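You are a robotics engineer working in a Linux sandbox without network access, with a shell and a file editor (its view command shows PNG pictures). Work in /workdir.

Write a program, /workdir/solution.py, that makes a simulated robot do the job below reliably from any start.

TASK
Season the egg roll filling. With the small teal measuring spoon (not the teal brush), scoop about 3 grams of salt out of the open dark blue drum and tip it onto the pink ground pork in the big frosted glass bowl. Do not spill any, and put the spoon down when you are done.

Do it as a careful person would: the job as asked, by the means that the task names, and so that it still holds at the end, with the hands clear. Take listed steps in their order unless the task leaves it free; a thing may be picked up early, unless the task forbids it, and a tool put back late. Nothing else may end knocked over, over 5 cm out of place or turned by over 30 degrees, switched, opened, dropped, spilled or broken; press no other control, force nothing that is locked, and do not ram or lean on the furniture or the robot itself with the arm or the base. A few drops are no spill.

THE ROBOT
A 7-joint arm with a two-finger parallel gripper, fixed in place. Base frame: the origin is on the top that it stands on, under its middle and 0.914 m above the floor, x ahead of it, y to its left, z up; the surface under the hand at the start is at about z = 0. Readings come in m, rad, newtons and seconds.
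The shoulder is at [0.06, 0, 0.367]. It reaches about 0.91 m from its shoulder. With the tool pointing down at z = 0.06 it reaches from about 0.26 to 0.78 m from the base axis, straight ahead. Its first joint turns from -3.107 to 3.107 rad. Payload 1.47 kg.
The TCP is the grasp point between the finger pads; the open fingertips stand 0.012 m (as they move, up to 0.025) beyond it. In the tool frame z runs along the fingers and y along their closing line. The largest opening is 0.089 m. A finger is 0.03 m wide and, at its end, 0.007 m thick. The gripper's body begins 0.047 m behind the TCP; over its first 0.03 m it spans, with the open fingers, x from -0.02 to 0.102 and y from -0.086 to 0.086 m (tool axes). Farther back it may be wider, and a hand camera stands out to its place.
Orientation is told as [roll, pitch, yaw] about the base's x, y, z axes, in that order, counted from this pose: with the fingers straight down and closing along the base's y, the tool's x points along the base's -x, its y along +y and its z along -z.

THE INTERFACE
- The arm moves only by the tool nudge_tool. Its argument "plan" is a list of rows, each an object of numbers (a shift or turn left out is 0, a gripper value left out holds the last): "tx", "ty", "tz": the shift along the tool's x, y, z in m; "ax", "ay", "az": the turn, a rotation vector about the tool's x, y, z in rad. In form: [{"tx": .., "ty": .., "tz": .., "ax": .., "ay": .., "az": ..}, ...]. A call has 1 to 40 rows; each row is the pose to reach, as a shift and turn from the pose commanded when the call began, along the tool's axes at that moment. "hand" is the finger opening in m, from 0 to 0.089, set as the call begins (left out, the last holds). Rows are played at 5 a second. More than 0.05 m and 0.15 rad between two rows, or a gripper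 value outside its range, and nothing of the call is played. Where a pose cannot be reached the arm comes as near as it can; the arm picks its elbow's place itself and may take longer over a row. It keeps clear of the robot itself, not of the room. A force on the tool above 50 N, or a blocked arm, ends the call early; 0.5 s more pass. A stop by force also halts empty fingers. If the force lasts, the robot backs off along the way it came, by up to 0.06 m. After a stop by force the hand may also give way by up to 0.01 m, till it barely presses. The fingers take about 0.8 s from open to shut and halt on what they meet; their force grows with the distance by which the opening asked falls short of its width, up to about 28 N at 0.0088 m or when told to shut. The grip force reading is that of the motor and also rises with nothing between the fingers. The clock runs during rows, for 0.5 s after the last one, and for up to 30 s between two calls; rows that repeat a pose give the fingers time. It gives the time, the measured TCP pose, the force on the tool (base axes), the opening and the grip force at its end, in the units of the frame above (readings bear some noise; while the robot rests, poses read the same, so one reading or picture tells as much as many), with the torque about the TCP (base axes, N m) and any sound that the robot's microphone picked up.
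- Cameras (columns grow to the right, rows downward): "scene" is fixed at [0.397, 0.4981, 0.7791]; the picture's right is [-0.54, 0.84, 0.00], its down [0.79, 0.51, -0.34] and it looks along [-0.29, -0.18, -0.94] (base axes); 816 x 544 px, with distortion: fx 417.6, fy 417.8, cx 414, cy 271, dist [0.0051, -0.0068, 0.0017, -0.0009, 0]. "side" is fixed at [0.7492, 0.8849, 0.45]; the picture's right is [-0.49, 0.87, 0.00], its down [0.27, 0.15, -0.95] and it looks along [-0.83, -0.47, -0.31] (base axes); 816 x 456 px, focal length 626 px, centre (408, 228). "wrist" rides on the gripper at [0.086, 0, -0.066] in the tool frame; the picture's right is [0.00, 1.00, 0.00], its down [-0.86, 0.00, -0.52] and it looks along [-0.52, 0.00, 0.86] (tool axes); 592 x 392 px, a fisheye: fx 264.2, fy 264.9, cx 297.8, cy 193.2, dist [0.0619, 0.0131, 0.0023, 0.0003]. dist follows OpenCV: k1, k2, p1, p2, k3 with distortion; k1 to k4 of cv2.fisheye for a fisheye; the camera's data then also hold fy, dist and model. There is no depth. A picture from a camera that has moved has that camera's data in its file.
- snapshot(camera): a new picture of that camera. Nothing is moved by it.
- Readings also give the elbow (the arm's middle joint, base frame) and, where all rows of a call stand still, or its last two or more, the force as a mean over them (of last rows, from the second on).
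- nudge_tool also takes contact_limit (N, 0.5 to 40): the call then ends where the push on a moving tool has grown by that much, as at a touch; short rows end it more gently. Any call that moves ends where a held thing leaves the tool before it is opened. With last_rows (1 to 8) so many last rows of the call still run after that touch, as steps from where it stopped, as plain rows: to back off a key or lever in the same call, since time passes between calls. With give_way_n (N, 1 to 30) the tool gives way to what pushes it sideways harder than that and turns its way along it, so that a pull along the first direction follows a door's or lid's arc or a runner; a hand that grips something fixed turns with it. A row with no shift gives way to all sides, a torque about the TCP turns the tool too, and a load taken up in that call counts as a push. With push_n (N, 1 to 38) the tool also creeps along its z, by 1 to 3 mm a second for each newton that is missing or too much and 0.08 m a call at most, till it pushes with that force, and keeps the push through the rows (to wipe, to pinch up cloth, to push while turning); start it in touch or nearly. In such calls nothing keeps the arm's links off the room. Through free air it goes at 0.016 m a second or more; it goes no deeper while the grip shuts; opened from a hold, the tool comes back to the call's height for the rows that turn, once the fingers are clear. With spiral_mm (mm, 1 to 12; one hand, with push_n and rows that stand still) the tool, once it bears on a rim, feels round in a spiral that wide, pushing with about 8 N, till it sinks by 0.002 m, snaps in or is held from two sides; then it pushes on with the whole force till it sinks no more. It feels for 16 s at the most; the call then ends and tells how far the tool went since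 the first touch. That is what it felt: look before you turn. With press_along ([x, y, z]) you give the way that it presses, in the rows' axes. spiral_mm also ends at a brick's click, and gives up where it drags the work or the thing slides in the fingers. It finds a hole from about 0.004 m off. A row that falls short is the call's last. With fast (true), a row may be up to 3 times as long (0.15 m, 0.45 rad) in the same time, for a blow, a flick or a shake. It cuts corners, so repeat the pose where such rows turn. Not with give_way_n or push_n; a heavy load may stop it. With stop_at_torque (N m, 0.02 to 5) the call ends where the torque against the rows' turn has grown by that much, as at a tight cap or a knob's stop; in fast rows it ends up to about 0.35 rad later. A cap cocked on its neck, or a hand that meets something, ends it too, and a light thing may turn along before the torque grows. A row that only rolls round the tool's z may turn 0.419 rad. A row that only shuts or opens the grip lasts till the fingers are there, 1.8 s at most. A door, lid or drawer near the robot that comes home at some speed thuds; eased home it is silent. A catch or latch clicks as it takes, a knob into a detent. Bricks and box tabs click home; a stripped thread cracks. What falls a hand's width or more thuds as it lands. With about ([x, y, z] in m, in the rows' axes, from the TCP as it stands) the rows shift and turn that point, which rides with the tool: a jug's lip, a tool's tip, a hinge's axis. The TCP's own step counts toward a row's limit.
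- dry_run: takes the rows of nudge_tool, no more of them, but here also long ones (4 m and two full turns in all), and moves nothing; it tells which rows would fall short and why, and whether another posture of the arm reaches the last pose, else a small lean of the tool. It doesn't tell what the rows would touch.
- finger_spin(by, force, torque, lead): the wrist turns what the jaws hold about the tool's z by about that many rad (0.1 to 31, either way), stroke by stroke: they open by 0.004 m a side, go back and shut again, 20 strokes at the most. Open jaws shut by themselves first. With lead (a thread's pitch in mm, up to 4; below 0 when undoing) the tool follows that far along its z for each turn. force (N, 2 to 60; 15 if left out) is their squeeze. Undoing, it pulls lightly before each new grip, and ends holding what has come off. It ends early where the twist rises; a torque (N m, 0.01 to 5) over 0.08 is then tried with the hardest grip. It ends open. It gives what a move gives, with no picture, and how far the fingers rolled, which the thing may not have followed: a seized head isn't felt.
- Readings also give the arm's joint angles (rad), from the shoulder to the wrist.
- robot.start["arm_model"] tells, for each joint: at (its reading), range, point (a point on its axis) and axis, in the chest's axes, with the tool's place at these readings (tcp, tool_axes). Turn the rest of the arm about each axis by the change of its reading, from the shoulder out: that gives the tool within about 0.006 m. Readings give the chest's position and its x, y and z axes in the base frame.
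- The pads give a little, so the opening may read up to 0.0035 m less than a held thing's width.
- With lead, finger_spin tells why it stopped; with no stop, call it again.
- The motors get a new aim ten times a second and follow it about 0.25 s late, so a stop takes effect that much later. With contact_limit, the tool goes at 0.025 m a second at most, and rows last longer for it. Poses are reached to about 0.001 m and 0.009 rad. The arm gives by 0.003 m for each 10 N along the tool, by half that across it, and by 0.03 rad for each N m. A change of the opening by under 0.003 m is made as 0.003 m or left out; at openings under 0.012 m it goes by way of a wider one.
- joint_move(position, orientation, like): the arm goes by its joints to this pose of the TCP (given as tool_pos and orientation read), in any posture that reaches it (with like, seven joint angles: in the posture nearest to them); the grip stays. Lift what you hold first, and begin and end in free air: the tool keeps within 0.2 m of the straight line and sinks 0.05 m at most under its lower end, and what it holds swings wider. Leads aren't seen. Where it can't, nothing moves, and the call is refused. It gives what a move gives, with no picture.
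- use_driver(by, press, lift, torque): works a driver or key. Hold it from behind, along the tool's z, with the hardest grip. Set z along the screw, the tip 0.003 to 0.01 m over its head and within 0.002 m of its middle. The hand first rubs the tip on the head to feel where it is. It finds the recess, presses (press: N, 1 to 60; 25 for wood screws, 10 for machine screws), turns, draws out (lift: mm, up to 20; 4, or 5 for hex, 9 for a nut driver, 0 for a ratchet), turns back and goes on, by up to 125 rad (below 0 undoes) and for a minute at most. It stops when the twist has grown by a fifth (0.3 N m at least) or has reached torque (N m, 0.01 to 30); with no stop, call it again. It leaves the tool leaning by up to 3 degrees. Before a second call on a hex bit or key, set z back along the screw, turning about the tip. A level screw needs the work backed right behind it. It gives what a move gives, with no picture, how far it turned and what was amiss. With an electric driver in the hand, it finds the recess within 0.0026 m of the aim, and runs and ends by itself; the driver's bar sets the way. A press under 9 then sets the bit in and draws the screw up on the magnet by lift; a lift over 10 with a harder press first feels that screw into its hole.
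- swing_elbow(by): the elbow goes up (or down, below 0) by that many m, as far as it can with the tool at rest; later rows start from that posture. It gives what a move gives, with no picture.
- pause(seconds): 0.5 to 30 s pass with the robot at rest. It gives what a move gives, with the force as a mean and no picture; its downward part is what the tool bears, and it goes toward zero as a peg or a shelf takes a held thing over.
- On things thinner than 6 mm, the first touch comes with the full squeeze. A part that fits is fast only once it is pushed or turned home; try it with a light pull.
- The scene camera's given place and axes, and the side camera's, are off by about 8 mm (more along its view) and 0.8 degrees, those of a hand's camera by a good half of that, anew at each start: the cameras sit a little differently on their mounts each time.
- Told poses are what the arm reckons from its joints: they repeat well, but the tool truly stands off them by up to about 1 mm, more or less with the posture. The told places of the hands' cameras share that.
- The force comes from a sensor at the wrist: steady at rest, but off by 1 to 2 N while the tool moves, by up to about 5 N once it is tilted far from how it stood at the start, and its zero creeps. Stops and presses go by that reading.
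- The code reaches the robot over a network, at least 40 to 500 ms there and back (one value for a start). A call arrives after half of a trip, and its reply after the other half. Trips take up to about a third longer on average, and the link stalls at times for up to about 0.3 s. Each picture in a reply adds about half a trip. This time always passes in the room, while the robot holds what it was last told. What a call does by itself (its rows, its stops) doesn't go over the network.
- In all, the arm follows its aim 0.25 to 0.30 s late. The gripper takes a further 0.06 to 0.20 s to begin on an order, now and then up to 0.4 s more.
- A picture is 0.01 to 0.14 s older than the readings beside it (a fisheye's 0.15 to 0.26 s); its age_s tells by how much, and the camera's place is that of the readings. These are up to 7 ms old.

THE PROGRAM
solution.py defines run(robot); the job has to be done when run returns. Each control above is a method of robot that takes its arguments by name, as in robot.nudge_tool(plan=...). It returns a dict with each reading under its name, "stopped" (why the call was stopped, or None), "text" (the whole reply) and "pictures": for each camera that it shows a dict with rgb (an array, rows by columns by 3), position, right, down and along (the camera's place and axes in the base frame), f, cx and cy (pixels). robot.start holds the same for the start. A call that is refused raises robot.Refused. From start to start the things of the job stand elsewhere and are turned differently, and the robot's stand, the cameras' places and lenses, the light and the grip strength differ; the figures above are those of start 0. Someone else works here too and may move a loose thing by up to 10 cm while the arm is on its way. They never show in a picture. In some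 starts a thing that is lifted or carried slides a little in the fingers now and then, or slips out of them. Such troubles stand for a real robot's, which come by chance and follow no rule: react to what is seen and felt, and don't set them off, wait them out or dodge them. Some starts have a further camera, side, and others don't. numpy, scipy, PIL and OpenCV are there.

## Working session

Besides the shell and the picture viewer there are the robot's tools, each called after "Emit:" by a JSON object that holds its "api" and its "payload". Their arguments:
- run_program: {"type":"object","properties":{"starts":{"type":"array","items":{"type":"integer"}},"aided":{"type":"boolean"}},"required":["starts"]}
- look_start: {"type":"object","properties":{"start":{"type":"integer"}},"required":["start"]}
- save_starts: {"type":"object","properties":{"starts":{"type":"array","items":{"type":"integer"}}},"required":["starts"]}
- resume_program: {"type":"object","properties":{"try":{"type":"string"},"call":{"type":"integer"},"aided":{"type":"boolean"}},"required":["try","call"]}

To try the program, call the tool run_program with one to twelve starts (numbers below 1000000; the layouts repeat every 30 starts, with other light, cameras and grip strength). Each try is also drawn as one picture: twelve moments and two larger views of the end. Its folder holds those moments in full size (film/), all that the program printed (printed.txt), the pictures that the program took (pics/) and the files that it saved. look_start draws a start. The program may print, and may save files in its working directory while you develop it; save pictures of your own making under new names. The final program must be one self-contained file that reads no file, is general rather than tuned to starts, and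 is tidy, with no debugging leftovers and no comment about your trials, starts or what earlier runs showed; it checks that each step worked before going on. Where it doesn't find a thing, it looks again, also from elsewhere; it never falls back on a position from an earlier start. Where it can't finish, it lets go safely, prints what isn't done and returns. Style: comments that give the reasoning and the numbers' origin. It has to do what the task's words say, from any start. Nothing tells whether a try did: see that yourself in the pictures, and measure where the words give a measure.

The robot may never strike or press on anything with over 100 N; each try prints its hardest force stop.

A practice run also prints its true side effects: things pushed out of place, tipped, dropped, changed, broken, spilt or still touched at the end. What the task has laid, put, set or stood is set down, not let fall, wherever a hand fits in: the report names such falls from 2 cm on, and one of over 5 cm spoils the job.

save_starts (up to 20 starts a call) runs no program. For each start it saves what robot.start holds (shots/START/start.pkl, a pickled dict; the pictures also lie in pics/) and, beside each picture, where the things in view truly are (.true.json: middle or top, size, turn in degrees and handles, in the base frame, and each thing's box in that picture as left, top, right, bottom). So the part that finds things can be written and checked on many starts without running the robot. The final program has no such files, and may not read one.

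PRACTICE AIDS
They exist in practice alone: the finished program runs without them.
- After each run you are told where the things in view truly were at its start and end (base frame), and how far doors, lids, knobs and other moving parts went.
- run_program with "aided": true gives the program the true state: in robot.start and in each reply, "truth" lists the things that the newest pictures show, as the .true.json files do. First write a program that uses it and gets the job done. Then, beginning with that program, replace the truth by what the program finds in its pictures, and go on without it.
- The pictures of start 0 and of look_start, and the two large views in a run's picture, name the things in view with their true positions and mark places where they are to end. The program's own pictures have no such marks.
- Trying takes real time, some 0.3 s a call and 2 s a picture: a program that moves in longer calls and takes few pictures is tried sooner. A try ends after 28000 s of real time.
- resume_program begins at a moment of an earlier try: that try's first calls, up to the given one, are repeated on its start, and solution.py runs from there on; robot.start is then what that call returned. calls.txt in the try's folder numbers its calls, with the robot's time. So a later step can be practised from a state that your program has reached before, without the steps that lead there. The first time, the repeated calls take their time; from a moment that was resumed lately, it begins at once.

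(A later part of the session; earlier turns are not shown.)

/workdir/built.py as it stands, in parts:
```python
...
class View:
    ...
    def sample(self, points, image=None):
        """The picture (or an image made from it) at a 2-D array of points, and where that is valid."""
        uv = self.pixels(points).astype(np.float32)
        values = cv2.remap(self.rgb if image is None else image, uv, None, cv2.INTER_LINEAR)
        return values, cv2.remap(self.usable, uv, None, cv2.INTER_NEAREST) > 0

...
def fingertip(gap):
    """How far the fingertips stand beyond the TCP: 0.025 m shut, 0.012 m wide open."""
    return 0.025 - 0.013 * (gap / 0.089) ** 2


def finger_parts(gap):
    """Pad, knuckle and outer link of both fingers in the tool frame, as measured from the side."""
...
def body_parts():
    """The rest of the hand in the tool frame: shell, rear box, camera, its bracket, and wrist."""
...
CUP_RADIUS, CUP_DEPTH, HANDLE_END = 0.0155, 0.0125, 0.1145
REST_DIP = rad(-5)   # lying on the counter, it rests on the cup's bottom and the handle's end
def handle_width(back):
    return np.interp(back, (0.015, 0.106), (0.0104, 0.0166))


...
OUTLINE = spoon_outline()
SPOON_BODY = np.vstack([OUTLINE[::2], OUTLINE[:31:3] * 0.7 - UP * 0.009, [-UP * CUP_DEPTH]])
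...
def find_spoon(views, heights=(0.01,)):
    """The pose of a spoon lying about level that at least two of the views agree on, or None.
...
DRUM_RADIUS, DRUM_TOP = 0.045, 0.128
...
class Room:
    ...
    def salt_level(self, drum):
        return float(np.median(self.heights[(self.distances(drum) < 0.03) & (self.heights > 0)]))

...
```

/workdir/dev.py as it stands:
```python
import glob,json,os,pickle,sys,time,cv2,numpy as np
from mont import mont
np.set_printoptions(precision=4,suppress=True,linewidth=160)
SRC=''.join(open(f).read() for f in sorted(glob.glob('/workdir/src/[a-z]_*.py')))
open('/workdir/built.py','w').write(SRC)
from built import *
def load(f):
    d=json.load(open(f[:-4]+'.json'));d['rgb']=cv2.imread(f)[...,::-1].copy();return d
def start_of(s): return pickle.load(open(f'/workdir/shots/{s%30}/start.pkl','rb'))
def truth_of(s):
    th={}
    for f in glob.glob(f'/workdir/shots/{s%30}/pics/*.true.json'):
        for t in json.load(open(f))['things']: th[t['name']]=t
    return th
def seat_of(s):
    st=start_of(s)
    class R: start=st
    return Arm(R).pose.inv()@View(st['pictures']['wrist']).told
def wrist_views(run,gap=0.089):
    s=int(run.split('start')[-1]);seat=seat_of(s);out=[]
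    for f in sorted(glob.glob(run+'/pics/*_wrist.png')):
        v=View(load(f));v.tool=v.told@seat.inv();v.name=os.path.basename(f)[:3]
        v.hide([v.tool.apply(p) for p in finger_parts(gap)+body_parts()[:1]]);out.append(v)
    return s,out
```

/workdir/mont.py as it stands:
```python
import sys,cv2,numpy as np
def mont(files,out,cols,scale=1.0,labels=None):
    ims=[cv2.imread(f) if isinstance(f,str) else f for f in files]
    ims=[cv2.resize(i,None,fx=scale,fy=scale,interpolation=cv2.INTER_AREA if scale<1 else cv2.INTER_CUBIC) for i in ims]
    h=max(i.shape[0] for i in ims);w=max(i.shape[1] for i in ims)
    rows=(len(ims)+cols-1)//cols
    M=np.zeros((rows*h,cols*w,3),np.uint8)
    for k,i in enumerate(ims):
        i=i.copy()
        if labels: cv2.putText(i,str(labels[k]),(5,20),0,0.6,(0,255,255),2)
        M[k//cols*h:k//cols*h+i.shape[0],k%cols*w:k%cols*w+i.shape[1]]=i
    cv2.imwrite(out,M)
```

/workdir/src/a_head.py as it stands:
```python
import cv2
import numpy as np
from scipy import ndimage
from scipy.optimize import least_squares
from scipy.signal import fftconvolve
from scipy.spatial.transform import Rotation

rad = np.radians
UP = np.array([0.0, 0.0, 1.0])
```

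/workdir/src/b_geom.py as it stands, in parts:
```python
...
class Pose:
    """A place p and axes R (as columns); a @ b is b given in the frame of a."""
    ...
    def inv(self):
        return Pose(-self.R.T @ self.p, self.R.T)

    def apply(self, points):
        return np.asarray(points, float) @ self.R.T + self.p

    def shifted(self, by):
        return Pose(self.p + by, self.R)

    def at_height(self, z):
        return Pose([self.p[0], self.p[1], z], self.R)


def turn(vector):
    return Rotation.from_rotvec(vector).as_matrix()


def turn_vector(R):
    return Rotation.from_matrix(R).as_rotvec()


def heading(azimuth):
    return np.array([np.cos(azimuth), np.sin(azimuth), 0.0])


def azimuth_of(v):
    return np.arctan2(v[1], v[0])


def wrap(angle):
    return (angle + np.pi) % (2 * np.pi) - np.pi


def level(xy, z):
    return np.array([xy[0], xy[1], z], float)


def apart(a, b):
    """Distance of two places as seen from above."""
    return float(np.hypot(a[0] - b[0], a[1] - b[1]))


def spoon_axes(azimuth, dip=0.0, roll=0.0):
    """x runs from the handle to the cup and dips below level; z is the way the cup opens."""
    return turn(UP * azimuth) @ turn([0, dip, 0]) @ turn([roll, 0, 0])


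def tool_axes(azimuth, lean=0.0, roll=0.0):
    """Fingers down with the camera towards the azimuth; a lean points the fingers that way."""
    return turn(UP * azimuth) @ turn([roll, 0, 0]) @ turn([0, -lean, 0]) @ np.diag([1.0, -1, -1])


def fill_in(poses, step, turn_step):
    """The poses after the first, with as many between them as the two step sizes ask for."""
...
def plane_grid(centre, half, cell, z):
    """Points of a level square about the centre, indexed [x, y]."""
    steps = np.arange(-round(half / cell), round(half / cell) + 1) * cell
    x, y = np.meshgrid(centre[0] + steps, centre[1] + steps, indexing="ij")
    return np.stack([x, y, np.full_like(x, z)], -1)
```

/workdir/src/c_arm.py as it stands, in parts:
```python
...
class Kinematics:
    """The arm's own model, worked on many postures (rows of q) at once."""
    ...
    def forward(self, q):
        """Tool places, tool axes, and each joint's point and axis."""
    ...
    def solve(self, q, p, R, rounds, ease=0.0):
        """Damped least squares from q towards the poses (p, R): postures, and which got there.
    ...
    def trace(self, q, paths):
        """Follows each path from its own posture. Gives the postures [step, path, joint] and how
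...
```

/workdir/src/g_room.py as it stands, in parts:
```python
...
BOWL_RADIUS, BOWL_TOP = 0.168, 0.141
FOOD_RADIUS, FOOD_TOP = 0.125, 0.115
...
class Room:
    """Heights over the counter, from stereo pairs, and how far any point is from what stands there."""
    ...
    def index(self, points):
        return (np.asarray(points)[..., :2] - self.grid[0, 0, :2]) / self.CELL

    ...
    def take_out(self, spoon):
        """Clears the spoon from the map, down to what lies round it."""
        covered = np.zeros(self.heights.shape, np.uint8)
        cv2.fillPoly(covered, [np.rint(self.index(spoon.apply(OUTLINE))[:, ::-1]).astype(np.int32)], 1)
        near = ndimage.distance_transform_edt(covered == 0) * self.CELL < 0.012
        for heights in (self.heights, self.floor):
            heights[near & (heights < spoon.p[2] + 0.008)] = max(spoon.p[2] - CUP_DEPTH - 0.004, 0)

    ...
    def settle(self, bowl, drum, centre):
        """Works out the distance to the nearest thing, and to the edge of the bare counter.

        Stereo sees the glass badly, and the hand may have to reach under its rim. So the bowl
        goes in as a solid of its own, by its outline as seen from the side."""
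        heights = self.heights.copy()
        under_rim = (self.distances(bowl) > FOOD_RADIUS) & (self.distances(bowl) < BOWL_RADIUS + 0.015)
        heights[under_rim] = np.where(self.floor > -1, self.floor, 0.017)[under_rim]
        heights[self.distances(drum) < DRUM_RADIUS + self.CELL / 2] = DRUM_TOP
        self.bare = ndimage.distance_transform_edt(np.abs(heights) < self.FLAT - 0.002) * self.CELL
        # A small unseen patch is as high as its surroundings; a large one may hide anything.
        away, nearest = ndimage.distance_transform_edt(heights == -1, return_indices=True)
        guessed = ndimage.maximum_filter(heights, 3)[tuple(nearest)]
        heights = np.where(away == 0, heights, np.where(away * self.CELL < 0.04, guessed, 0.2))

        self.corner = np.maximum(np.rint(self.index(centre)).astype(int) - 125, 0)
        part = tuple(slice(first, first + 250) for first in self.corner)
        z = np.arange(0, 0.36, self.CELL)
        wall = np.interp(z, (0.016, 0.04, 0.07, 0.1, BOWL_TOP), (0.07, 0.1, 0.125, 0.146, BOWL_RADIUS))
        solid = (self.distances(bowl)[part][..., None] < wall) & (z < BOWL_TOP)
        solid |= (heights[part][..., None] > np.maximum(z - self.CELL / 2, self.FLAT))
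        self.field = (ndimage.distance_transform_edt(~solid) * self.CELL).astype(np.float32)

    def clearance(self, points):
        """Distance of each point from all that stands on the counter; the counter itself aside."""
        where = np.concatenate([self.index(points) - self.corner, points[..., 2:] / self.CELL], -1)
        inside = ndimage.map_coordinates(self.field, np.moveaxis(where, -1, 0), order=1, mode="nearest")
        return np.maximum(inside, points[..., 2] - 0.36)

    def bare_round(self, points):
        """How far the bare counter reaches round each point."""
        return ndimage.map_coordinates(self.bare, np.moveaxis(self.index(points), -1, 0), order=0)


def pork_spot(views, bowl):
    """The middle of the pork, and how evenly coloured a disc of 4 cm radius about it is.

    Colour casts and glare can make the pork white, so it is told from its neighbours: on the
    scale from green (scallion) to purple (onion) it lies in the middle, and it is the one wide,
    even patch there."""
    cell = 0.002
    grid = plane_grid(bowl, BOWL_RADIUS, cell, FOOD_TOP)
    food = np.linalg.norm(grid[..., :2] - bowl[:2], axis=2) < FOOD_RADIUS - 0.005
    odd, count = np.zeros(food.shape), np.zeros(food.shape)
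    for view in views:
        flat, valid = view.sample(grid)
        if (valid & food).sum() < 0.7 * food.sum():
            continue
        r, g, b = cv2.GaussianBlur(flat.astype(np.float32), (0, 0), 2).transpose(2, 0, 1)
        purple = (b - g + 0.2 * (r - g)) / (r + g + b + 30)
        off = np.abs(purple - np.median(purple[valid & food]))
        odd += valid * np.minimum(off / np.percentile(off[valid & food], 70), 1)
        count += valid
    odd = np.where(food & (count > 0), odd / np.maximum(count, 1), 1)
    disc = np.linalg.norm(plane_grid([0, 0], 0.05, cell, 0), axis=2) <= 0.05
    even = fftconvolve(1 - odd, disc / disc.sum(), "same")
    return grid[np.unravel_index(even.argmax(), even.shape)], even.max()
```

View /workdir/v/a.png

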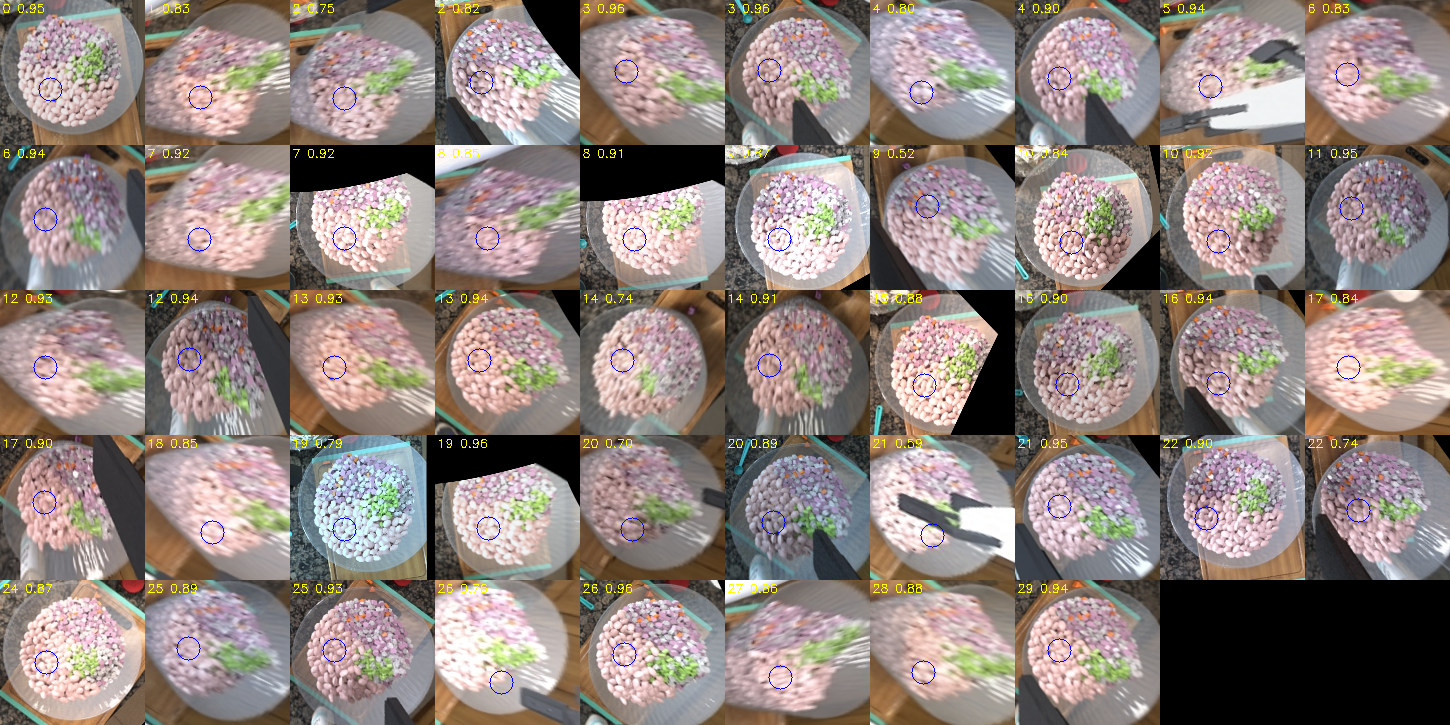

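```bash
cd /workdir && python - <<'E'
p='src/g_room.py';s=open(p).read()
a=s.index('def pork_spot(')
s=s[:a]+'''def pork_spot(views, bowl):
    """The middle of the pork, or None.

    Colour casts and glare can make the pork white, so it is told from its neighbours: on the
    scale from green (scallion) to purple (onion) it lies between them, and it is the one wide,
    even patch there."""
    cell = 0.002
    grid = plane_grid(bowl, BOWL_RADIUS, cell, FOOD_TOP)
    food = np.linalg.norm(grid[..., :2] - bowl[:2], axis=2) < FOOD_RADIUS - 0.005
    total, count = np.zeros(food.shape), np.zeros(food.shape)
    for view in views:
        flat, valid = view.sample(grid)
        valid &= food
        if valid.sum() > 0.7 * food.sum():
            r, g, b = cv2.GaussianBlur(flat.astype(np.float32), (0, 0), 2).transpose(2, 0, 1)
            purple = (b - g + 0.2 * (r - g)) / (r + g + b + 30)
            low, middle, high = np.percentile(purple[valid], (15, 50, 85))
            total += valid * (purple - middle) / (high - low + 1e-6)
            count += valid
    if not count.any():
        return None
    purple = total / np.maximum(count, 1)
    disc = np.linalg.norm(plane_grid([0, 0], 0.05, cell, 0), axis=2) <= 0.05   # the pork is 0.11 m wide
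    even = max((fftconvolve((count > 0) * np.maximum(1 - np.abs(purple - tone) / 0.6, 0), disc / disc.sum(), "same")
                for tone in np.percentile(purple[count > 0], (25, 35, 45, 55))), key=np.max)
    return grid[even > even.max() - 0.02].mean(0) if even.max() > 0.6 else None
'''
open(p,'w').write(s)
E
sed -i 's/^import cv2/from collections import namedtuple\nfrom itertools import product\n\nimport cv2/' src/a_head.py
cat > src/h_plan.py <<'E'


# ------------------------------------------------------------------ planning

TRAVEL = 0.38   # m: the bottle is 0.30 tall, and a move by the joints may sink by 0.05

Task = namedtuple("Task", "poses cost note")   # poses of the tool, the first one in free air
Plan = namedtuple("Plan", "merit lead task posture end")   # lead: the way to the task, None for a swing
Grasp = namedtuple("Grasp", "back azimuth lean roll")   # back from the cup; azimuth from the spoon's


def tool_azimuth(pose):
    return azimuth_of(pose.R[:, 1]) + np.pi / 2


def grasp_gap(grasp):
    """An opening with 5 mm to spare on each side: a wider one needs more room for its fingers."""
    return 0.011 + (handle_width(grasp.back) if grasp.back else 2 * CUP_RADIUS)


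def grasp_pose(spoon, grasp):
    """The tool with the lowest corner of its pads beside the grasped spot, on what bears the spoon."""
    R = tool_axes(azimuth_of(spoon.R[:, 0]) + grasp.azimuth, grasp.lean, grasp.roll)
    gap = grasp_gap(grasp)
    corner = R @ [-0.013 * np.clip(grasp.lean / rad(15), -1, 1), 0, fingertip(gap)]
    lowest = (np.vstack(finger_parts(gap)) @ R[2]).min()
    ground = max(spoon.apply(SPOON_BODY)[:, 2].min(), 0)
    return Pose(level(spoon.apply([-grasp.back, 0, 0]) - corner, ground - lowest), R)


class Planner:
    """Finds ways for the tool that are clear of the room and that the arm can follow."""

    def __init__(self, model, room):
        self.model, self.room = model, room
        self.body = np.vstack(body_parts())

    def room_left(self, poses, gap, hold=None):
        """What is left between the hand and the room on this way, beyond a margin that is 2 mm
        for fingers and spoon, which have to come close to things, and 10 mm for the rest."""
        poses = poses[:1] + fill_in(poses, 0.015, 0.1)
        p, R = np.array([pose.p for pose in poses]), np.array([pose.R.T for pose in poses])
        near = np.vstack(finger_parts(gap) + ([hold.apply(SPOON_BODY)] if hold else []))
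        near, body = near @ R + p[:, None], self.body @ R + p[:, None]
        return min(self.room.clearance(near).min() - 0.002, self.room.clearance(body).min() - 0.01,
                   body[..., 2].min() - 0.008)

    def forearm_clear(self, track):
        """For each path of a track, whether the forearm (0.06 m thick at most) stays off the room."""
        steps, paths = track[::3].shape[:2]
        joints = self.model.forward(track[::3].reshape(-1, 7))[2]
        axis = np.concatenate([np.linspace(joints[:, a], joints[:, b], 6) for a, b in ((3, 5), (5, 6))])
        return (self.room.clearance(axis) > 0.07).all(0).reshape(steps, paths).all(0)

    def transits(self, a, b, gap, hold):
        """Ways from a to b, turning either way round, each at the lowest height that is clear."""
        shoulder = self.model.shoulder
        short = wrap(tool_azimuth(b) - tool_azimuth(a))
        rest = turn_vector(a.R.T @ turn(-UP * short) @ b.R)
        bearing = azimuth_of(a.p - shoulder)
        sweep = wrap(azimuth_of(b.p - shoulder) - bearing)
        ways = []
        for swing in (short, short - np.copysign(2 * np.pi, short)):
            if abs(swing) > rad(300):
                continue
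            shares = np.linspace(0, 1, 2 + int(max(abs(swing), 3 * abs(sweep)) / 0.7))
            radii = np.linspace(apart(a.p, shoulder), apart(b.p, shoulder), len(shares))
            across = [Pose(shoulder + radius * heading(bearing + share * sweep),
                           turn(UP * swing * share) @ a.R @ turn(rest * share))
                      for share, radius in zip(shares, radii)]
            for z in np.arange(max(a.p[2], b.p[2]), TRAVEL + 0.06, 0.03):
                way = [pose.at_height(z) for pose in across]
                if self.room_left(way, gap, hold) > 0.015:
                    ways.append(way)
                    break
        return ways

    def rank(self, leads, tasks, starts):
        """Plans for those of the ways that can be followed from their postures, the best first."""
        if not tasks:
            return []
        track, freedom = self.model.trace(np.array(starts), [(lead or []) + task.poses
                                                             for lead, task in zip(leads, tasks)])
        travel = np.abs(np.diff(track, axis=0)).max(2).sum(0)
        usable = (freedom > 0.05) & self.forearm_clear(track)
        plans = [Plan(min(freedom[i], 0.45) - 0.02 * travel[i] - tasks[i].cost, leads[i], tasks[i],
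                      starts[i], track[-1, i]) for i in np.flatnonzero(usable)]
        return sorted(plans, key=lambda plan: -plan.merit)

    def by_transit(self, tasks, pose, posture, gap, hold):
        """Plans that carry the tool from the pose to a task on a path of our own."""
        pairs = [([pose] + way, task) for task in tasks for way in self.transits(pose, task.poses[0], gap, hold)]
        return self.rank([lead for lead, _ in pairs], [task for _, task in pairs], [posture] * len(pairs))

    def by_swing(self, tasks):
        """Plans that begin high above a task, in whichever posture suits it."""
        if not tasks:
            return []
        tasks = [task._replace(poses=[task.poses[0].at_height(max(TRAVEL, task.poses[0].p[2]))] + task.poses)
                 for task in tasks]
        seeds = np.array([self.model.seeds(task.poses[0].p) for task in tasks])
        owner = np.repeat(np.arange(len(tasks)), seeds.shape[1])
        q, there = self.model.solve(seeds.reshape(-1, 7), np.array([tasks[i].poses[0].p for i in owner]),
                                    np.array([tasks[i].poses[0].R for i in owner]), 30, ease=0.3)
        there &= (np.abs(q[:, 2]) < 1.2) & (q[:, 1] > -1.2)   # elbow up
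        _, distinct = np.unique(np.column_stack([owner, np.rint(q[:, 4:] / 1.5)])[there], axis=0, return_index=True)
        kept = np.flatnonzero(there)[distinct]
        return self.rank([None] * len(kept), [tasks[i] for i in owner[kept]], q[kept])

    def approaches(self, pose, gap, hold, cost, note):
        """Tasks that come down on a pose at the counter: from straight above, or at a slant from
        the side. Their last 25 mm are straight down."""
        if self.room_left([pose, pose.shifted(0.025 * UP)], gap, hold) < 0:
            return []
        tasks = []
        for aside in (0.0, 0.06, 0.12):
            for way in rad(np.arange(0, 360 if aside else 1, 45)):
                entry = pose.shifted(0.13 * UP + aside * heading(way))
                poses = [entry, pose.shifted(0.025 * UP), pose]
                left = self.room_left(poses, gap, hold)
                if left > 0 and self.room_left([entry.at_height(TRAVEL), entry], gap, hold) > 0.005:
                    tasks.append(Task(poses, cost + aside + 25 * max(0.012 - left, 0), note))
            if tasks and apart(pose.p, self.model.shoulder) > 0.3:   # nearer, the arm may need a slant
                break
        return sorted(tasks, key=lambda task: task.cost)[:8]

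    def grasps(self, spoon, choices):
        """Plans to take the lying spoon by one of the choices, which are pairs of grasp and cost."""
        tasks = []
        for grasp, cost in choices:
            pose = grasp_pose(spoon, grasp)
            tasks += self.approaches(pose, grasp_gap(grasp), pose.inv() @ spoon, cost, grasp)
        return self.by_swing(sorted(tasks, key=lambda task: task.cost)[:120])

    def resting_places(self, near, azimuth):
        """Poses for the spoon with 2 cm of bare counter all round, with a cost; the nearest first."""
        spots = plane_grid(near, 0.4, 0.025, CUP_DEPTH).reshape(-1, 3)
        places = []
        for swing in rad(np.arange(-180, 180, 30)):
            R = spoon_axes(azimuth + swing, REST_DIP)
            cups = spots + 0.05 * heading(azimuth + swing)
            free = self.room.bare_round(cups[:, None] + OUTLINE[::4] @ R.T).min(1) >= 0.02
            places += [(2 * apart(spot, near) + 0.06 * abs(swing), Pose(cup, R))
                       for spot, cup in zip(spots[free], cups[free])]
        return sorted(places, key=lambda place: place[0])
E
cat > t.py <<'E'
from dev import *
WORK=[(Grasp(b,0,rad(l),0),c+d) for b,d in ((0.075,0),(0.085,0.1)) for l,c in ((40,0),(50,0.05),(30,0.1))]
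ANY=[(Grasp(b,a,rad(l),rad(r)),abs(r)*0.02+abs(b-0.05)*2+abs(l)*0.002) for b in (0.03,0.05,0.07,0.09,0) for a in (0,np.pi) for l in (-40,-20,0,20,40) for r in ((0,-10,10) if b<0.04 else (0,))]
for s in (14,15,23,5):
    V=pickle.load(open(f'v/V{s}.pkl','rb'));T=truth_of(s);D=np.array(T['salt drum']['centre']);B=np.array(T['frosted glass bowl']['centre'])
    K=Kinematics(start_of(s));t=time.time()
    R=Room([V[1:4],V[4:7],V[7:]],[0,0]);S=find_spoon(V[7:]);R.take_out(S);R.settle(B,D,(D+B+S.p)/3);print('room',time.time()-t,pork_spot(V[1:4],B)-B)
    P=Planner(K,R)
    for nm,ch in (('work',WORK),('any',ANY)):
        t=time.time();pl=P.grasps(S,ch);print(s,nm,len(pl),round(time.time()-t,1))
        for p in pl[:2]: print('   ',round(p.merit,2),round(p.task.cost,2),np.round(p.task.note,2),p.task.poses[1].p-p.task.poses[-1].p,p.end.round(1))
    t=time.time();pl=P.resting_places(S.p,0);print(len(pl),[round(c,2) for c,_ in pl[:5]],time.time()-t)
    pickle.dump((R,S,D,B),open(f'v/R{s}.pkl','wb'))
E
python t.py
```

```text
room 4.305861234664917 [ 0.0049 -0.0674  0.037 ]
14 work 5 0.0
    0.13 0.1 [0.08 0.   0.52 0.  ] [0.   0.   0.13] [ 0.   0.9 -0.3  1.8 -1.1  0.1  1.7]
    0.05 0.1 [0.08 0.   0.52 0.  ] [0.   0.   0.13] [ 0.2  0.9 -0.5  1.9 -0.5 -0.   1.3]
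14 any 66 0.4
    0.43 0.0 [0.05 3.14 0.   0.  ] [0.   0.   0.13] [-0.6  1.1  0.5  1.4 -0.6  0.8 -2.3]
    0.43 0.0 [0.05 0.   0.   0.  ] [0.   0.   0.13] [-0.3  1.   0.1  1.4 -0.1  0.7  0.6]
891 [np.float64(0.07), np.float64(0.08), np.float64(0.1), np.float64(0.1), np.float64(0.11)] 0.012807846069335938
room 4.111968278884888 [ 0.0462 -0.0505  0.037 ]
15 work 0 0.0
15 any 0 0.1
195 [np.float64(0.06), np.float64(0.08), np.float64(0.1), np.float64(0.13), np.float64(0.14)] 0.011125564575195312
room 4.170857906341553 [-0.0468 -0.0511  0.037 ]
23 work 0 0.0
23 any 0 0.1
288 [np.float64(0.42), np.float64(0.43), np.float64(0.43), np.float64(0.44), np.float64(0.45)] 0.010922670364379883
room 3.948770046234131 [ 0.0514 -0.0445  0.037 ]
5 work 4 0.0
    -0.1 0.41 [0.08 0.   0.87 0.  ] [-0.0424 -0.0424  0.13  ] [ 2.   1.  -0.8  2.1  1.8  1.4 -2.7]
    -0.1 0.41 [0.08 0.   0.87 0.  ] [ 0.0424 -0.0424  0.13  ] [ 1.1  0.8  0.3  2.1  1.4  0.7 -2.7]
5 any 3 0.1
    -0.01 0.44 [ 0.09  3.14 -0.7   0.  ] [ 0.0424 -0.0424  0.13  ] [1.1 0.7 0.3 2.2 1.3 0.5 0.6]
    -0.02 0.44 [ 0.09  3.14 -0.7   0.  ] [-0.0424 -0.0424  0.13  ] [1.1 0.7 0.3 2.2 1.3 0.5 0.6]
380 [np.float64(0.1), np.float64(0.11), np.float64(0.11), np.float64(0.13), np.float64(0.14)] 0.011336326599121094
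```

```bash
cd /workdir && cat > t.py <<'E'
from dev import *
ims=[]
for s in (15,23,5):
    R,S,D,B=pickle.load(open(f'v/R{s}.pkl','rb'));K=Kinematics(start_of(s));P=Planner(K,R)
    for g in [Grasp(0.075,0,rad(40),0),Grasp(0.03,0,0,0),Grasp(0.03,np.pi,0,0),Grasp(0.03,np.pi,rad(20),0),Grasp(0.03,0,rad(-20),0),Grasp(0.03,0,rad(-40),0)]:
        pose=grasp_pose(S,g);parts=finger_parts(grasp_gap(g))+body_parts()+[(pose.inv()@S).apply(SPOON_BODY)]
        print(s,np.round(g,2),[int(1000*R.clearance(pose.apply(p)).min()) for p in parts])
    row=[]
    for z in (0.005,0.02,0.06,0.11,0.14):
        G=plane_grid(S.p,0.2,0.002,z);c=R.clearance(G);im=cv2.applyColorMap(np.clip(c*4000,0,255).astype(np.uint8),cv2.COLORMAP_VIRIDIS);im[c<0.001]=255
        cv2.polylines(im,[np.rint((S.apply(OUTLINE)-S.p)[:,1::-1]/0.002+100).astype(np.int32)],True,(0,0,255));ims.append(im)
mont(ims,'v/a.png',5,1.3)
E
python t.py
```

```text
15 [0.08 0.   0.7  0.  ] [58, 39, 41, 31, 4, 0, 0, 0, 2, 15, 0, 19]
15 [0.03 0.   0.   0.  ] [41, 42, 61, 51, 39, 17, 0, 0, 0, 0, 51, 19]
15 [0.03 3.14 0.   0.  ] [51, 39, 17, 41, 42, 61, 0, 11, 0, 1, 51, 19]
15 [0.03 3.14 0.35 0.  ] [51, 44, 32, 50, 41, 42, 5, 0, 0, 15, 40, 19]
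15 [ 0.03  0.   -0.35  0.  ] [50, 41, 42, 51, 44, 32, 5, 8, 0, 0, 40, 19]
15 [ 0.03  0.   -0.7   0.  ] [45, 20, 13, 54, 32, 39, 0, 19, 0, 0, 0, 19]
23 [0.08 0.   0.7  0.  ] [38, 2, 0, 10, 0, 0, 0, 0, 15, 31, 0, 14]
23 [0.03 0.   0.   0.  ] [41, 34, 50, 24, 16, 0, 0, 10, 14, 52, 25, 14]
23 [0.03 3.14 0.   0.  ] [24, 16, 0, 41, 34, 50, 0, 29, 0, 28, 25, 14]
23 [0.03 3.14 0.35 0.  ] [18, 13, 0, 43, 35, 49, 0, 20, 14, 31, 51, 14]
23 [ 0.03  0.   -0.35  0.  ] [43, 35, 49, 18, 13, 0, 0, 15, 0, 19, 51, 14]
23 [ 0.03  0.   -0.7   0.  ] [43, 34, 43, 20, 16, 0, 0, 33, 0, 0, 48, 14]
5 [0.08 0.   0.7  0.  ] [13, 27, 24, 38, 46, 80, 21, 55, 2, 32, 42, 5]
5 [0.03 0.   0.   0.  ] [3, 7, 0, 29, 29, 46, 0, 3, 4, 7, 51, 5]
5 [0.03 3.14 0.   0.  ] [29, 29, 46, 3, 7, 0, 0, 0, 37, 27, 51, 5]
5 [0.03 3.14 0.35 0.  ] [32, 31, 46, 2, 10, 0, 0, 0, 12, 24, 31, 5]
5 [ 0.03  0.   -0.35  0.  ] [2, 10, 0, 32, 31, 46, 0, 0, 10, 9, 31, 5]
5 [ 0.03  0.   -0.7   0.  ] [3, 5, 0, 31, 29, 39, 0, 0, 0, 12, 0, 5]
```

View /workdir/v/a.png

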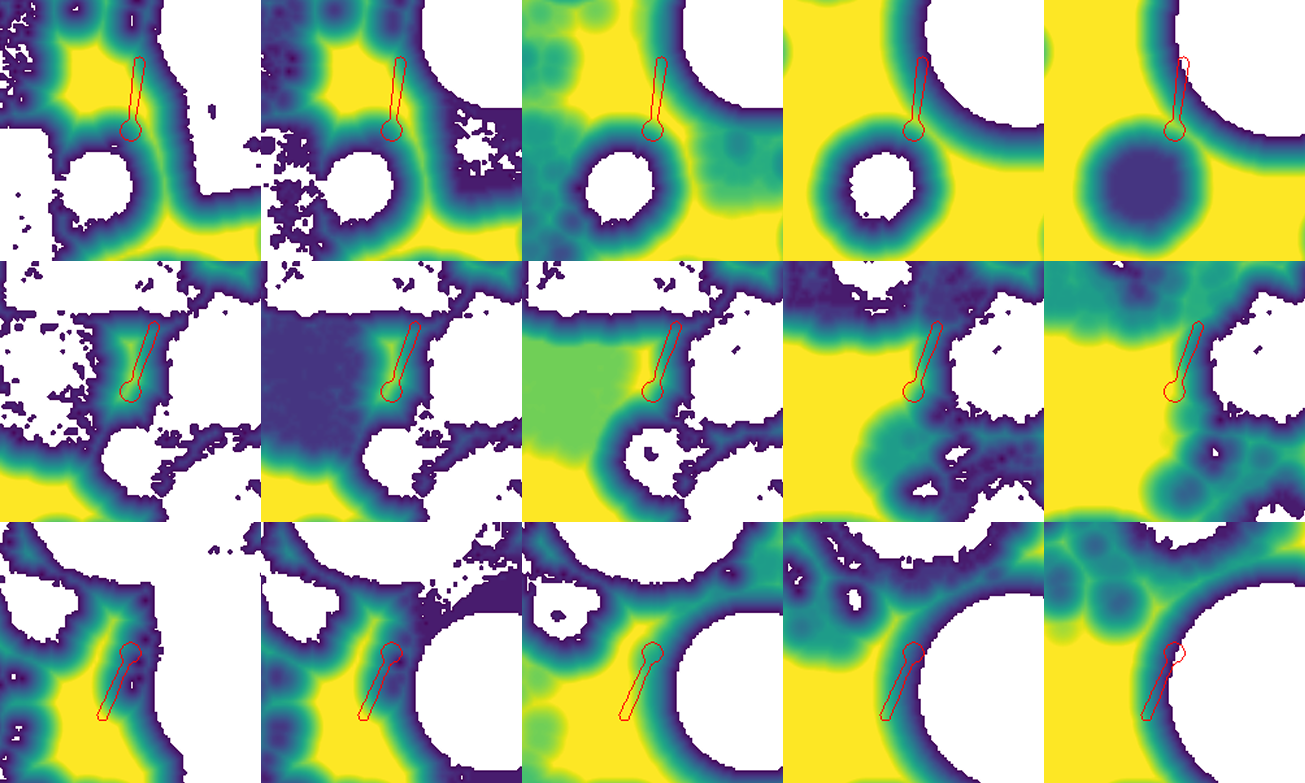

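```bash
cd /workdir && sed -i 's/self.room.clearance(body).min() - 0.01,/self.room.clearance(body).min() - 0.006,/; s/and 10 mm for the rest/and 6 mm for the rest/' src/h_plan.py && sed -i 's/solid = (self.distances(bowl)\[part\]\[..., None\] < wall) & (z < BOWL_TOP)/solid = (self.distances(bowl)[part][..., None] < wall + 0.005) \& (z < BOWL_TOP + 0.005)/' src/g_room.py && cat > t.py <<'E'
from dev import *
for s in (15,23,5):
    R,S,D,B=pickle.load(open(f'v/R{s}.pkl','rb'));R.settle(B,D,(D+B+S.p)/3);K=Kinematics(start_of(s));P=Planner(K,R)
    res=[]
    for b,fl,y,l,r in product((0,0.03,0.05,0.07,0.09),(0,180),(-45,-30,-15,0,15,30,45),(-40,-25,-10,0,10,25,40,55),(-20,-10,0,10,20)):
        g=Grasp(b,rad(fl+y),rad(l),rad(r));pose=grasp_pose(S,g)
        gap=grasp_gap(g)+(0.02*abs(np.tan(rad(y))) if b else 0)
        left=P.room_left([pose,pose.shifted(0.025*UP)],gap)
        if left>0: res.append((abs(y)+2*abs(r),round(left*1000),b,fl,y,l,r))
    res.sort();print(s,len(res));print(res[:24]); print([x for x in res if x[2]==0][:14])
E
python t.py
```

```text
15 29
[(40, 0, 0, 180, 0, -25, -20), (45, 2, 0, 0, 45, 40, 0), (45, 2, 0, 180, 45, -40, 0), (45, 2, 0.03, 0, 45, 55, 0), (45, 3, 0, 0, 45, 55, 0), (45, 6, 0.09, 0, -45, -40, 0), (55, 1, 0, 180, 15, -25, -20), (55, 2, 0.03, 180, 15, -10, -20), (65, 1, 0, 0, 45, 55, -10), (65, 2, 0, 0, 45, 55, 10), (65, 4, 0.03, 0, 45, 55, 10), (65, 5, 0.09, 180, -45, 55, -10), (65, 8, 0.07, 0, -45, -40, 10), (65, 8, 0.09, 0, -45, -40, 10), (70, 1, 0, 0, 30, 40, 20), (70, 1, 0.07, 0, -30, -25, 20), (70, 1, 0.09, 0, -30, -40, 20), (70, 2, 0, 180, 30, -40, -20), (70, 5, 0, 0, 30, 55, 20), (85, 2, 0.05, 0, -45, -25, 20), (85, 3, 0.03, 0, 45, 40, 20), (85, 3, 0.03, 180, 45, -40, -20), (85, 3, 0.05, 0, -45, -40, 20), (85, 4, 0.03, 0, -45,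 -25, 20)]
[(40, 0, 0, 180, 0, -25, -20), (45, 2, 0, 0, 45, 40, 0), (45, 2, 0, 180, 45, -40, 0), (45, 3, 0, 0, 45, 55, 0), (55, 1, 0, 180, 15, -25, -20), (65, 1, 0, 0, 45, 55, -10), (65, 2, 0, 0, 45, 55, 10), (70, 1, 0, 0, 30, 40, 20), (70, 2, 0, 180, 30, -40, -20), (70, 5, 0, 0, 30, 55, 20)]
23 159
[(20, 1, 0.03, 180, 0, 25, -10), (30, 1, 0.07, 180, -30, 55, 0), (30, 2, 0.05, 180, -30, 55, 0), (35, 0, 0.09, 180, -15, 55, -10), (35, 1, 0.03, 0, -15, -10, 10), (35, 1, 0.03, 180, -15, 10, -10), (35, 4, 0.05, 0, -15, -40, 10), (35, 4, 0.05, 180, -15, 40, -10), (35, 4, 0.07, 180, -15, 55, -10), (40, 0, 0, 0, 0, 10, 20), (40, 0, 0.07, 0, 0, -25, 20), (40, 0, 0.07, 180, 0, 25, -20), (40, 1, 0.05, 0, 0, -10, 20), (40, 1, 0.05, 0, 0, 0, 20), (40, 1, 0.05, 180, 0, 10, -20), (40, 2, 0.03, 180, 0, 10, -20), (40, 2, 0.05, 180, 0, 40, -20), (40, 2, 0.07, 180, 0, 40, -20), (40, 5, 0.05, 180, 0, 25, -20), (40, 7, 0, 0, 0, 25, 20), (40, 7, 0.03, 0, 0, 10, 20), (40, 8, 0.03, 0, 0, -10, 20), (40, 8, 0.03, 0, 0, 0, 20), (40, 13, 0.03, 180, 0, 25, -20)]
[(40, 0, 0, 0, 0, 10, 20), (40, 7, 0, 0, 0, 25, 20), (50, 1, 0, 0, -30, -10, 10), (50, 1, 0, 0, 30, 25, 10), (50, 3, 0, 180, -30, 25, -10), (50, 5, 0, 0, -30, -25, 10), (55, 0, 0, 180, 15, 0, -20), (55, 2, 0, 0, -15, -25, 20), (55, 2, 0, 180, -15, 25, -20), (55, 6, 0, 180, 15, 10, -20), (55, 7, 0, 0, 15, 0, 20), (55, 8, 0, 0, 15, 10, 20), (55, 8, 0, 0, 15, 25, 20), (65, 0, 0, 0, 45, 0, 10)]
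5 116
[(0, 7, 0.09, 180, 0, -40, 0), (15, 3, 0.07, 0, -15, 55, 0), (15, 6, 0.07, 180, -15, -40, 0), (15, 7, 0.09, 180, -15, -40, 0), (15, 15, 0.09, 0, -15, 55, 0), (20, 4, 0.05, 0, 0, 55, -10), (20, 4, 0.07, 0, 0, 40, -10), (20, 4, 0.07, 180, 0, -40, 10), (20, 6, 0.09, 0, 0, 55, -10), (20, 8, 0.09, 180, 0, -40, 10), (20, 13, 0.07, 0, 0, 55, -10), (20, 14, 0.09, 0, 0, 40, -10), (30, 4, 0.05, 180, -30, -40, 0), (30, 7, 0.07, 0, -30, 55, 0), (30, 7, 0.07, 180, -30, -40, 0), (30, 7, 0.09, 180, -30, -40, 0), (30, 20, 0.09, 0, -30, 55, 0), (35, 1, 0.03, 0, -15, 55, -10), (35, 1, 0.09, 0, -15, 55, 10), (35, 2, 0.09, 0, 15, 40, -10), (35, 2, 0.09, 180, 15, -40, 10), (35, 3, 0.05, 180, -15, -40, 10), (35, 5, 0.09, 180, -15, -40, -10), (35, 6, 0.09, 180, -15, -25, 10)]
[(65, 1, 0, 180, -45, -40, 10), (70, 0, 0, 0, -30, 55, -20)]
```

```bash
cd /workdir
cat >> src/h_plan.py <<'E'

    def scoops(self, drum, salt, hold):
        """Tasks that scoop at the greatest depth, one for each azimuth and dip that is clear."""
        tasks = []
        for azimuth, (dip, cost) in product(rad(np.arange(0, 360, 15)), SCOOP_DIPS):
            poses = [spoon @ hold.inv() for spoon in scoop_path(drum, salt, azimuth, dip, DEEPEST)]
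            left = self.room_left(poses, HELD_GAP, wide=True)
            if left > 0:
                tasks.append(Task(poses, cost + 10 * max(0.02 - left, 0), (azimuth, dip)))
        return tasks

    def tips(self, target, highest, hold, pose, posture):
        """Plans that carry the level spoon over the target and turn it over about its cup.

        The turn ends with the camera under the hand, where the hand has to rise least."""
        lean = np.arctan2(hold.R[2, 0], hold.R[0, 0])
        tasks = []
        for azimuth, swing in product(tool_azimuth(pose) + rad(np.arange(-160, 161, 40)),
                                      rad([-130, -90, -50, -15, 15, 50, 90, 130, 180])):
            first = spoon_axes(azimuth)
            last = spoon_axes(azimuth + swing + np.pi, TIPPED)
            spoons = fill_in([Pose(target, first), Pose(target, last)], 1, 0.25)
            poses = [spoon @ hold.inv() for spoon in [Pose(target, first)] + spoons]
            for rise in np.arange(0, highest - target[2], 0.01):
                raised = [pose.shifted(rise * UP) for pose in poses]
                if self.room_left(raised[::-2], HELD_GAP, hold) > 0.012:
                    tasks.append(Task(raised, 4 * rise, None))
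                    break
        return self.by_transit(tasks, pose, posture, HELD_GAP, hold)
E
python - <<'E'
p='/workdir/src/h_plan.py';s=open(p).read()
s=s.replace('''        lean = np.arctan2(hold.R[2, 0], hold.R[0, 0])
''','')
s=s.replace('''def room_left(self, poses, gap, hold=None):''','''def room_left(self, poses, gap, hold=None):''')
s=s.replace('''            left = self.room_left(poses, HELD_GAP, wide=True)
            if left > 0:
                tasks.append(Task(poses, cost + 10 * max(0.02 - left, 0), (azimuth, dip)))
''','''            if self.room_left(poses, None) > 0.006:
                tasks.append(Task(poses, cost, (azimuth, dip)))
''')
s=s.replace('''        near = np.vstack(finger_parts(gap) + ([hold.apply(SPOON_BODY)] if hold else []))
''','''        near = np.vstack((finger_parts(gap) if gap is not None else finger_parts(HELD_GAP)[2::3])
                         + ([hold.apply(SPOON_BODY)] if hold else []))
''')
s=s.replace('''class Planner:''','''def scoop_path(drum, salt, azimuth, dip, depth):
    """Poses of the spoon for a stroke across the drum with the cup's middle that deep in the salt.

    It goes in steeply, as the handle has to pass the near rim, moves towards the far wall and
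    levels out while it rises. It begins and ends level over the drum."""
    entry = np.interp(dip, rad([42, 55]), [0.005, -0.003])
    keys = [(0.0, DRUM_TOP + 0.035, 0), (entry - 0.006, DRUM_TOP + 0.01, dip), (entry - 0.006, salt + 0.016, dip),
            (entry, salt - depth + 0.004, dip), (entry + 0.018, salt - depth, min(dip - rad(4), rad(42))),
            (0.021, salt + 0.002, rad(33)), (0.02, salt + 0.017, rad(22)), (0.016, DRUM_TOP + 0.004, rad(10)),
            (0.005, DRUM_TOP + 0.02, 0), (0.0, DRUM_TOP + 0.035, 0)]
    return [Pose(level(drum + ahead * heading(azimuth), z), spoon_axes(azimuth, slope)) for ahead, z, slope in keys]


class Planner:''')
s=s.replace('''Task = namedtuple''','''HELD_GAP = 0.016
TIPPED = rad(138)   # the grains cling: most leave at 110 degrees, the last at 135
SCOOP_DIPS = ((rad(55), 0.0), (rad(42), 0.3))   # with their costs; the flatter one reaches farther
DEEPEST = 0.018

Task = namedtuple''')
open(p,'w').write(s)
E
cat > t.py <<'E'
from dev import *
for s in (14,15,23,5):
    R,S,D,B=pickle.load(open(f'v/R{s}.pkl','rb'));D[2]=0;R.settle(B,D,(D+B+S.p)/3);K=Kinematics(start_of(s));P=Planner(K,R)
    pork=pork_spot(R.views[:3],B)
    for l in (30,40,50,60):
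        t=time.time();S0=Pose([0,0,CUP_DEPTH],spoon_axes(0,REST_DIP))
        hold=grasp_pose(S0,Grasp(0.075,0,rad(l),0)).inv()@S0
        T=P.scoops(D,R.salt_level(D),hold);pl=P.by_swing(T)
        print(s,l,len(T),len(pl),round(time.time()-t,1),'out',round(np.degrees(azimuth_of(D-K.shoulder))))
        for p in pl[:3]:
            t=time.time();a=P.tips(level(pork,0.17),0.3,hold,p.task.poses[-1],p.end);b=P.tips(level(D,0.155),0.2,hold,p.task.poses[-1],p.end)
            f=lambda a:(len(a),round(float(a[0].merit),2),round(float((a[0].task.poses[-1]@hold).p[2]),2)) if a else None
            print('    ',round(p.merit,2),np.degrees(p.task.note).round(),f(a),f(b),round(time.time()-t,1))
E
python t.py
```

```text
14 30 48 0 0.2 out -15
14 40 48 0 0.2 out -15
14 50 48 0 0.3 out -15
14 60 48 0 0.2 out -15
15 30 48 47 0.3 out 67
     0.39 [165.  55.] (15, -0.01, 0.27) (13, 0.35, 0.17) 4.0
     0.39 [345.  55.] (13, -0.0, 0.27) (9, 0.36, 0.17) 4.0
     0.39 [330.  55.] (14, -0.01, 0.27) (8, 0.36, 0.17) 4.0
15 40 48 47 0.3 out 67
     0.4 [165.  55.] (5, 0.11, 0.24) (4, 0.35, 0.17) 3.8
     0.4 [180.  55.] (10, 0.06, 0.25) (6, 0.34, 0.17) 3.7
     0.4 [330.  55.] (7, 0.11, 0.24) (6, 0.36, 0.17) 3.7
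15 50 48 46 0.3 out 67
     0.4 [165.  55.] (5, 0.24, 0.18) (5, 0.34, 0.16) 3.4
     0.4 [180.  55.] (5, 0.34, 0.18) (5, 0.34, 0.17) 3.4
     0.4 [330.  55.] (4, 0.36, 0.18) (3, 0.36, 0.17) 3.5
15 60 48 38 0.3 out 67
     0.41 [165.  55.] (4, 0.22, 0.19) (6, 0.33, 0.17) 3.3
     0.4 [330.  55.] (4, 0.31, 0.19) (6, 0.36, 0.17) 3.2
     0.4 [330.  55.] (4, 0.31, 0.19) (6, 0.36, 0.17) 3.0
23 30 48 43 0.3 out -38
     0.39 [60. 55.] (16, -0.01, 0.27) (15, 0.35, 0.17) 4.0
     0.39 [225.  55.] (18, -0.01, 0.27) (13, 0.35, 0.17) 4.0
     0.39 [45. 55.] (13, -0.02, 0.27) (12, 0.36, 0.17) 4.0
23 40 48 50 0.3 out -38
     0.4 [60. 55.] (10, 0.11, 0.24) (6, 0.35, 0.17) 4.0
     0.4 [225.  55.] (10, 0.11, 0.24) (6, 0.36, 0.17) 4.1
     0.4 [75. 55.] (9, 0.11, 0.24) (3, 0.34, 0.17) 4.3
23 50 48 48 0.3 out -38
     0.4 [60. 55.] (6, 0.33, 0.18) (5, 0.34, 0.17) 3.3
     0.4 [225.  55.] (5, 0.35, 0.18) (5, 0.36, 0.17) 3.1
     0.4 [75. 55.] (5, 0.34, 0.18) (5, 0.34, 0.16) 3.1
23 60 48 48 0.3 out -38
     0.41 [60. 55.] (6, 0.34, 0.18) (7, 0.33, 0.17) 2.9
     0.41 [225.  55.] (6, 0.34, 0.18) (5, 0.36, 0.17) 3.0
     0.4 [240.  55.] (4, 0.35, 0.18) (7, 0.36, 0.17) 3.0
5 30 48 47 0.3 out 66
     0.39 [165.  55.] (15, -0.01, 0.27) (14, 0.35, 0.17) 4.0
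     0.39 [345.  55.] (13, -0.0, 0.27) (9, 0.36, 0.17) 4.1
     0.39 [330.  55.] (14, -0.01, 0.27) (7, 0.36, 0.17) 4.0
5 40 48 47 0.3 out 66
     0.4 [165.  55.] (5, 0.11, 0.24) (4, 0.35, 0.17) 3.8
     0.4 [180.  55.] (10, 0.11, 0.24) (6, 0.34, 0.17) 3.7
     0.4 [330.  55.] (11, 0.11, 0.24) (6, 0.36, 0.17) 3.9
5 50 48 46 0.3 out 66
     0.4 [165.  55.] (5, 0.25, 0.18) (5, 0.34, 0.16) 3.4
     0.4 [180.  55.] (5, 0.34, 0.18) (5, 0.34, 0.17) 3.4
     0.4 [330.  55.] (5, 0.36, 0.18) (3, 0.36, 0.17) 3.2
5 60 48 39 0.3 out 66
     0.41 [165.  55.] (4, 0.23, 0.18) (7, 0.33, 0.17) 3.1
     0.4 [330.  55.] (4, 0.35, 0.18) (6, 0.36, 0.17) 3.1
     0.4 [330.  55.] (4, 0.36, 0.18) (6, 0.36, 0.17) 3.0
```

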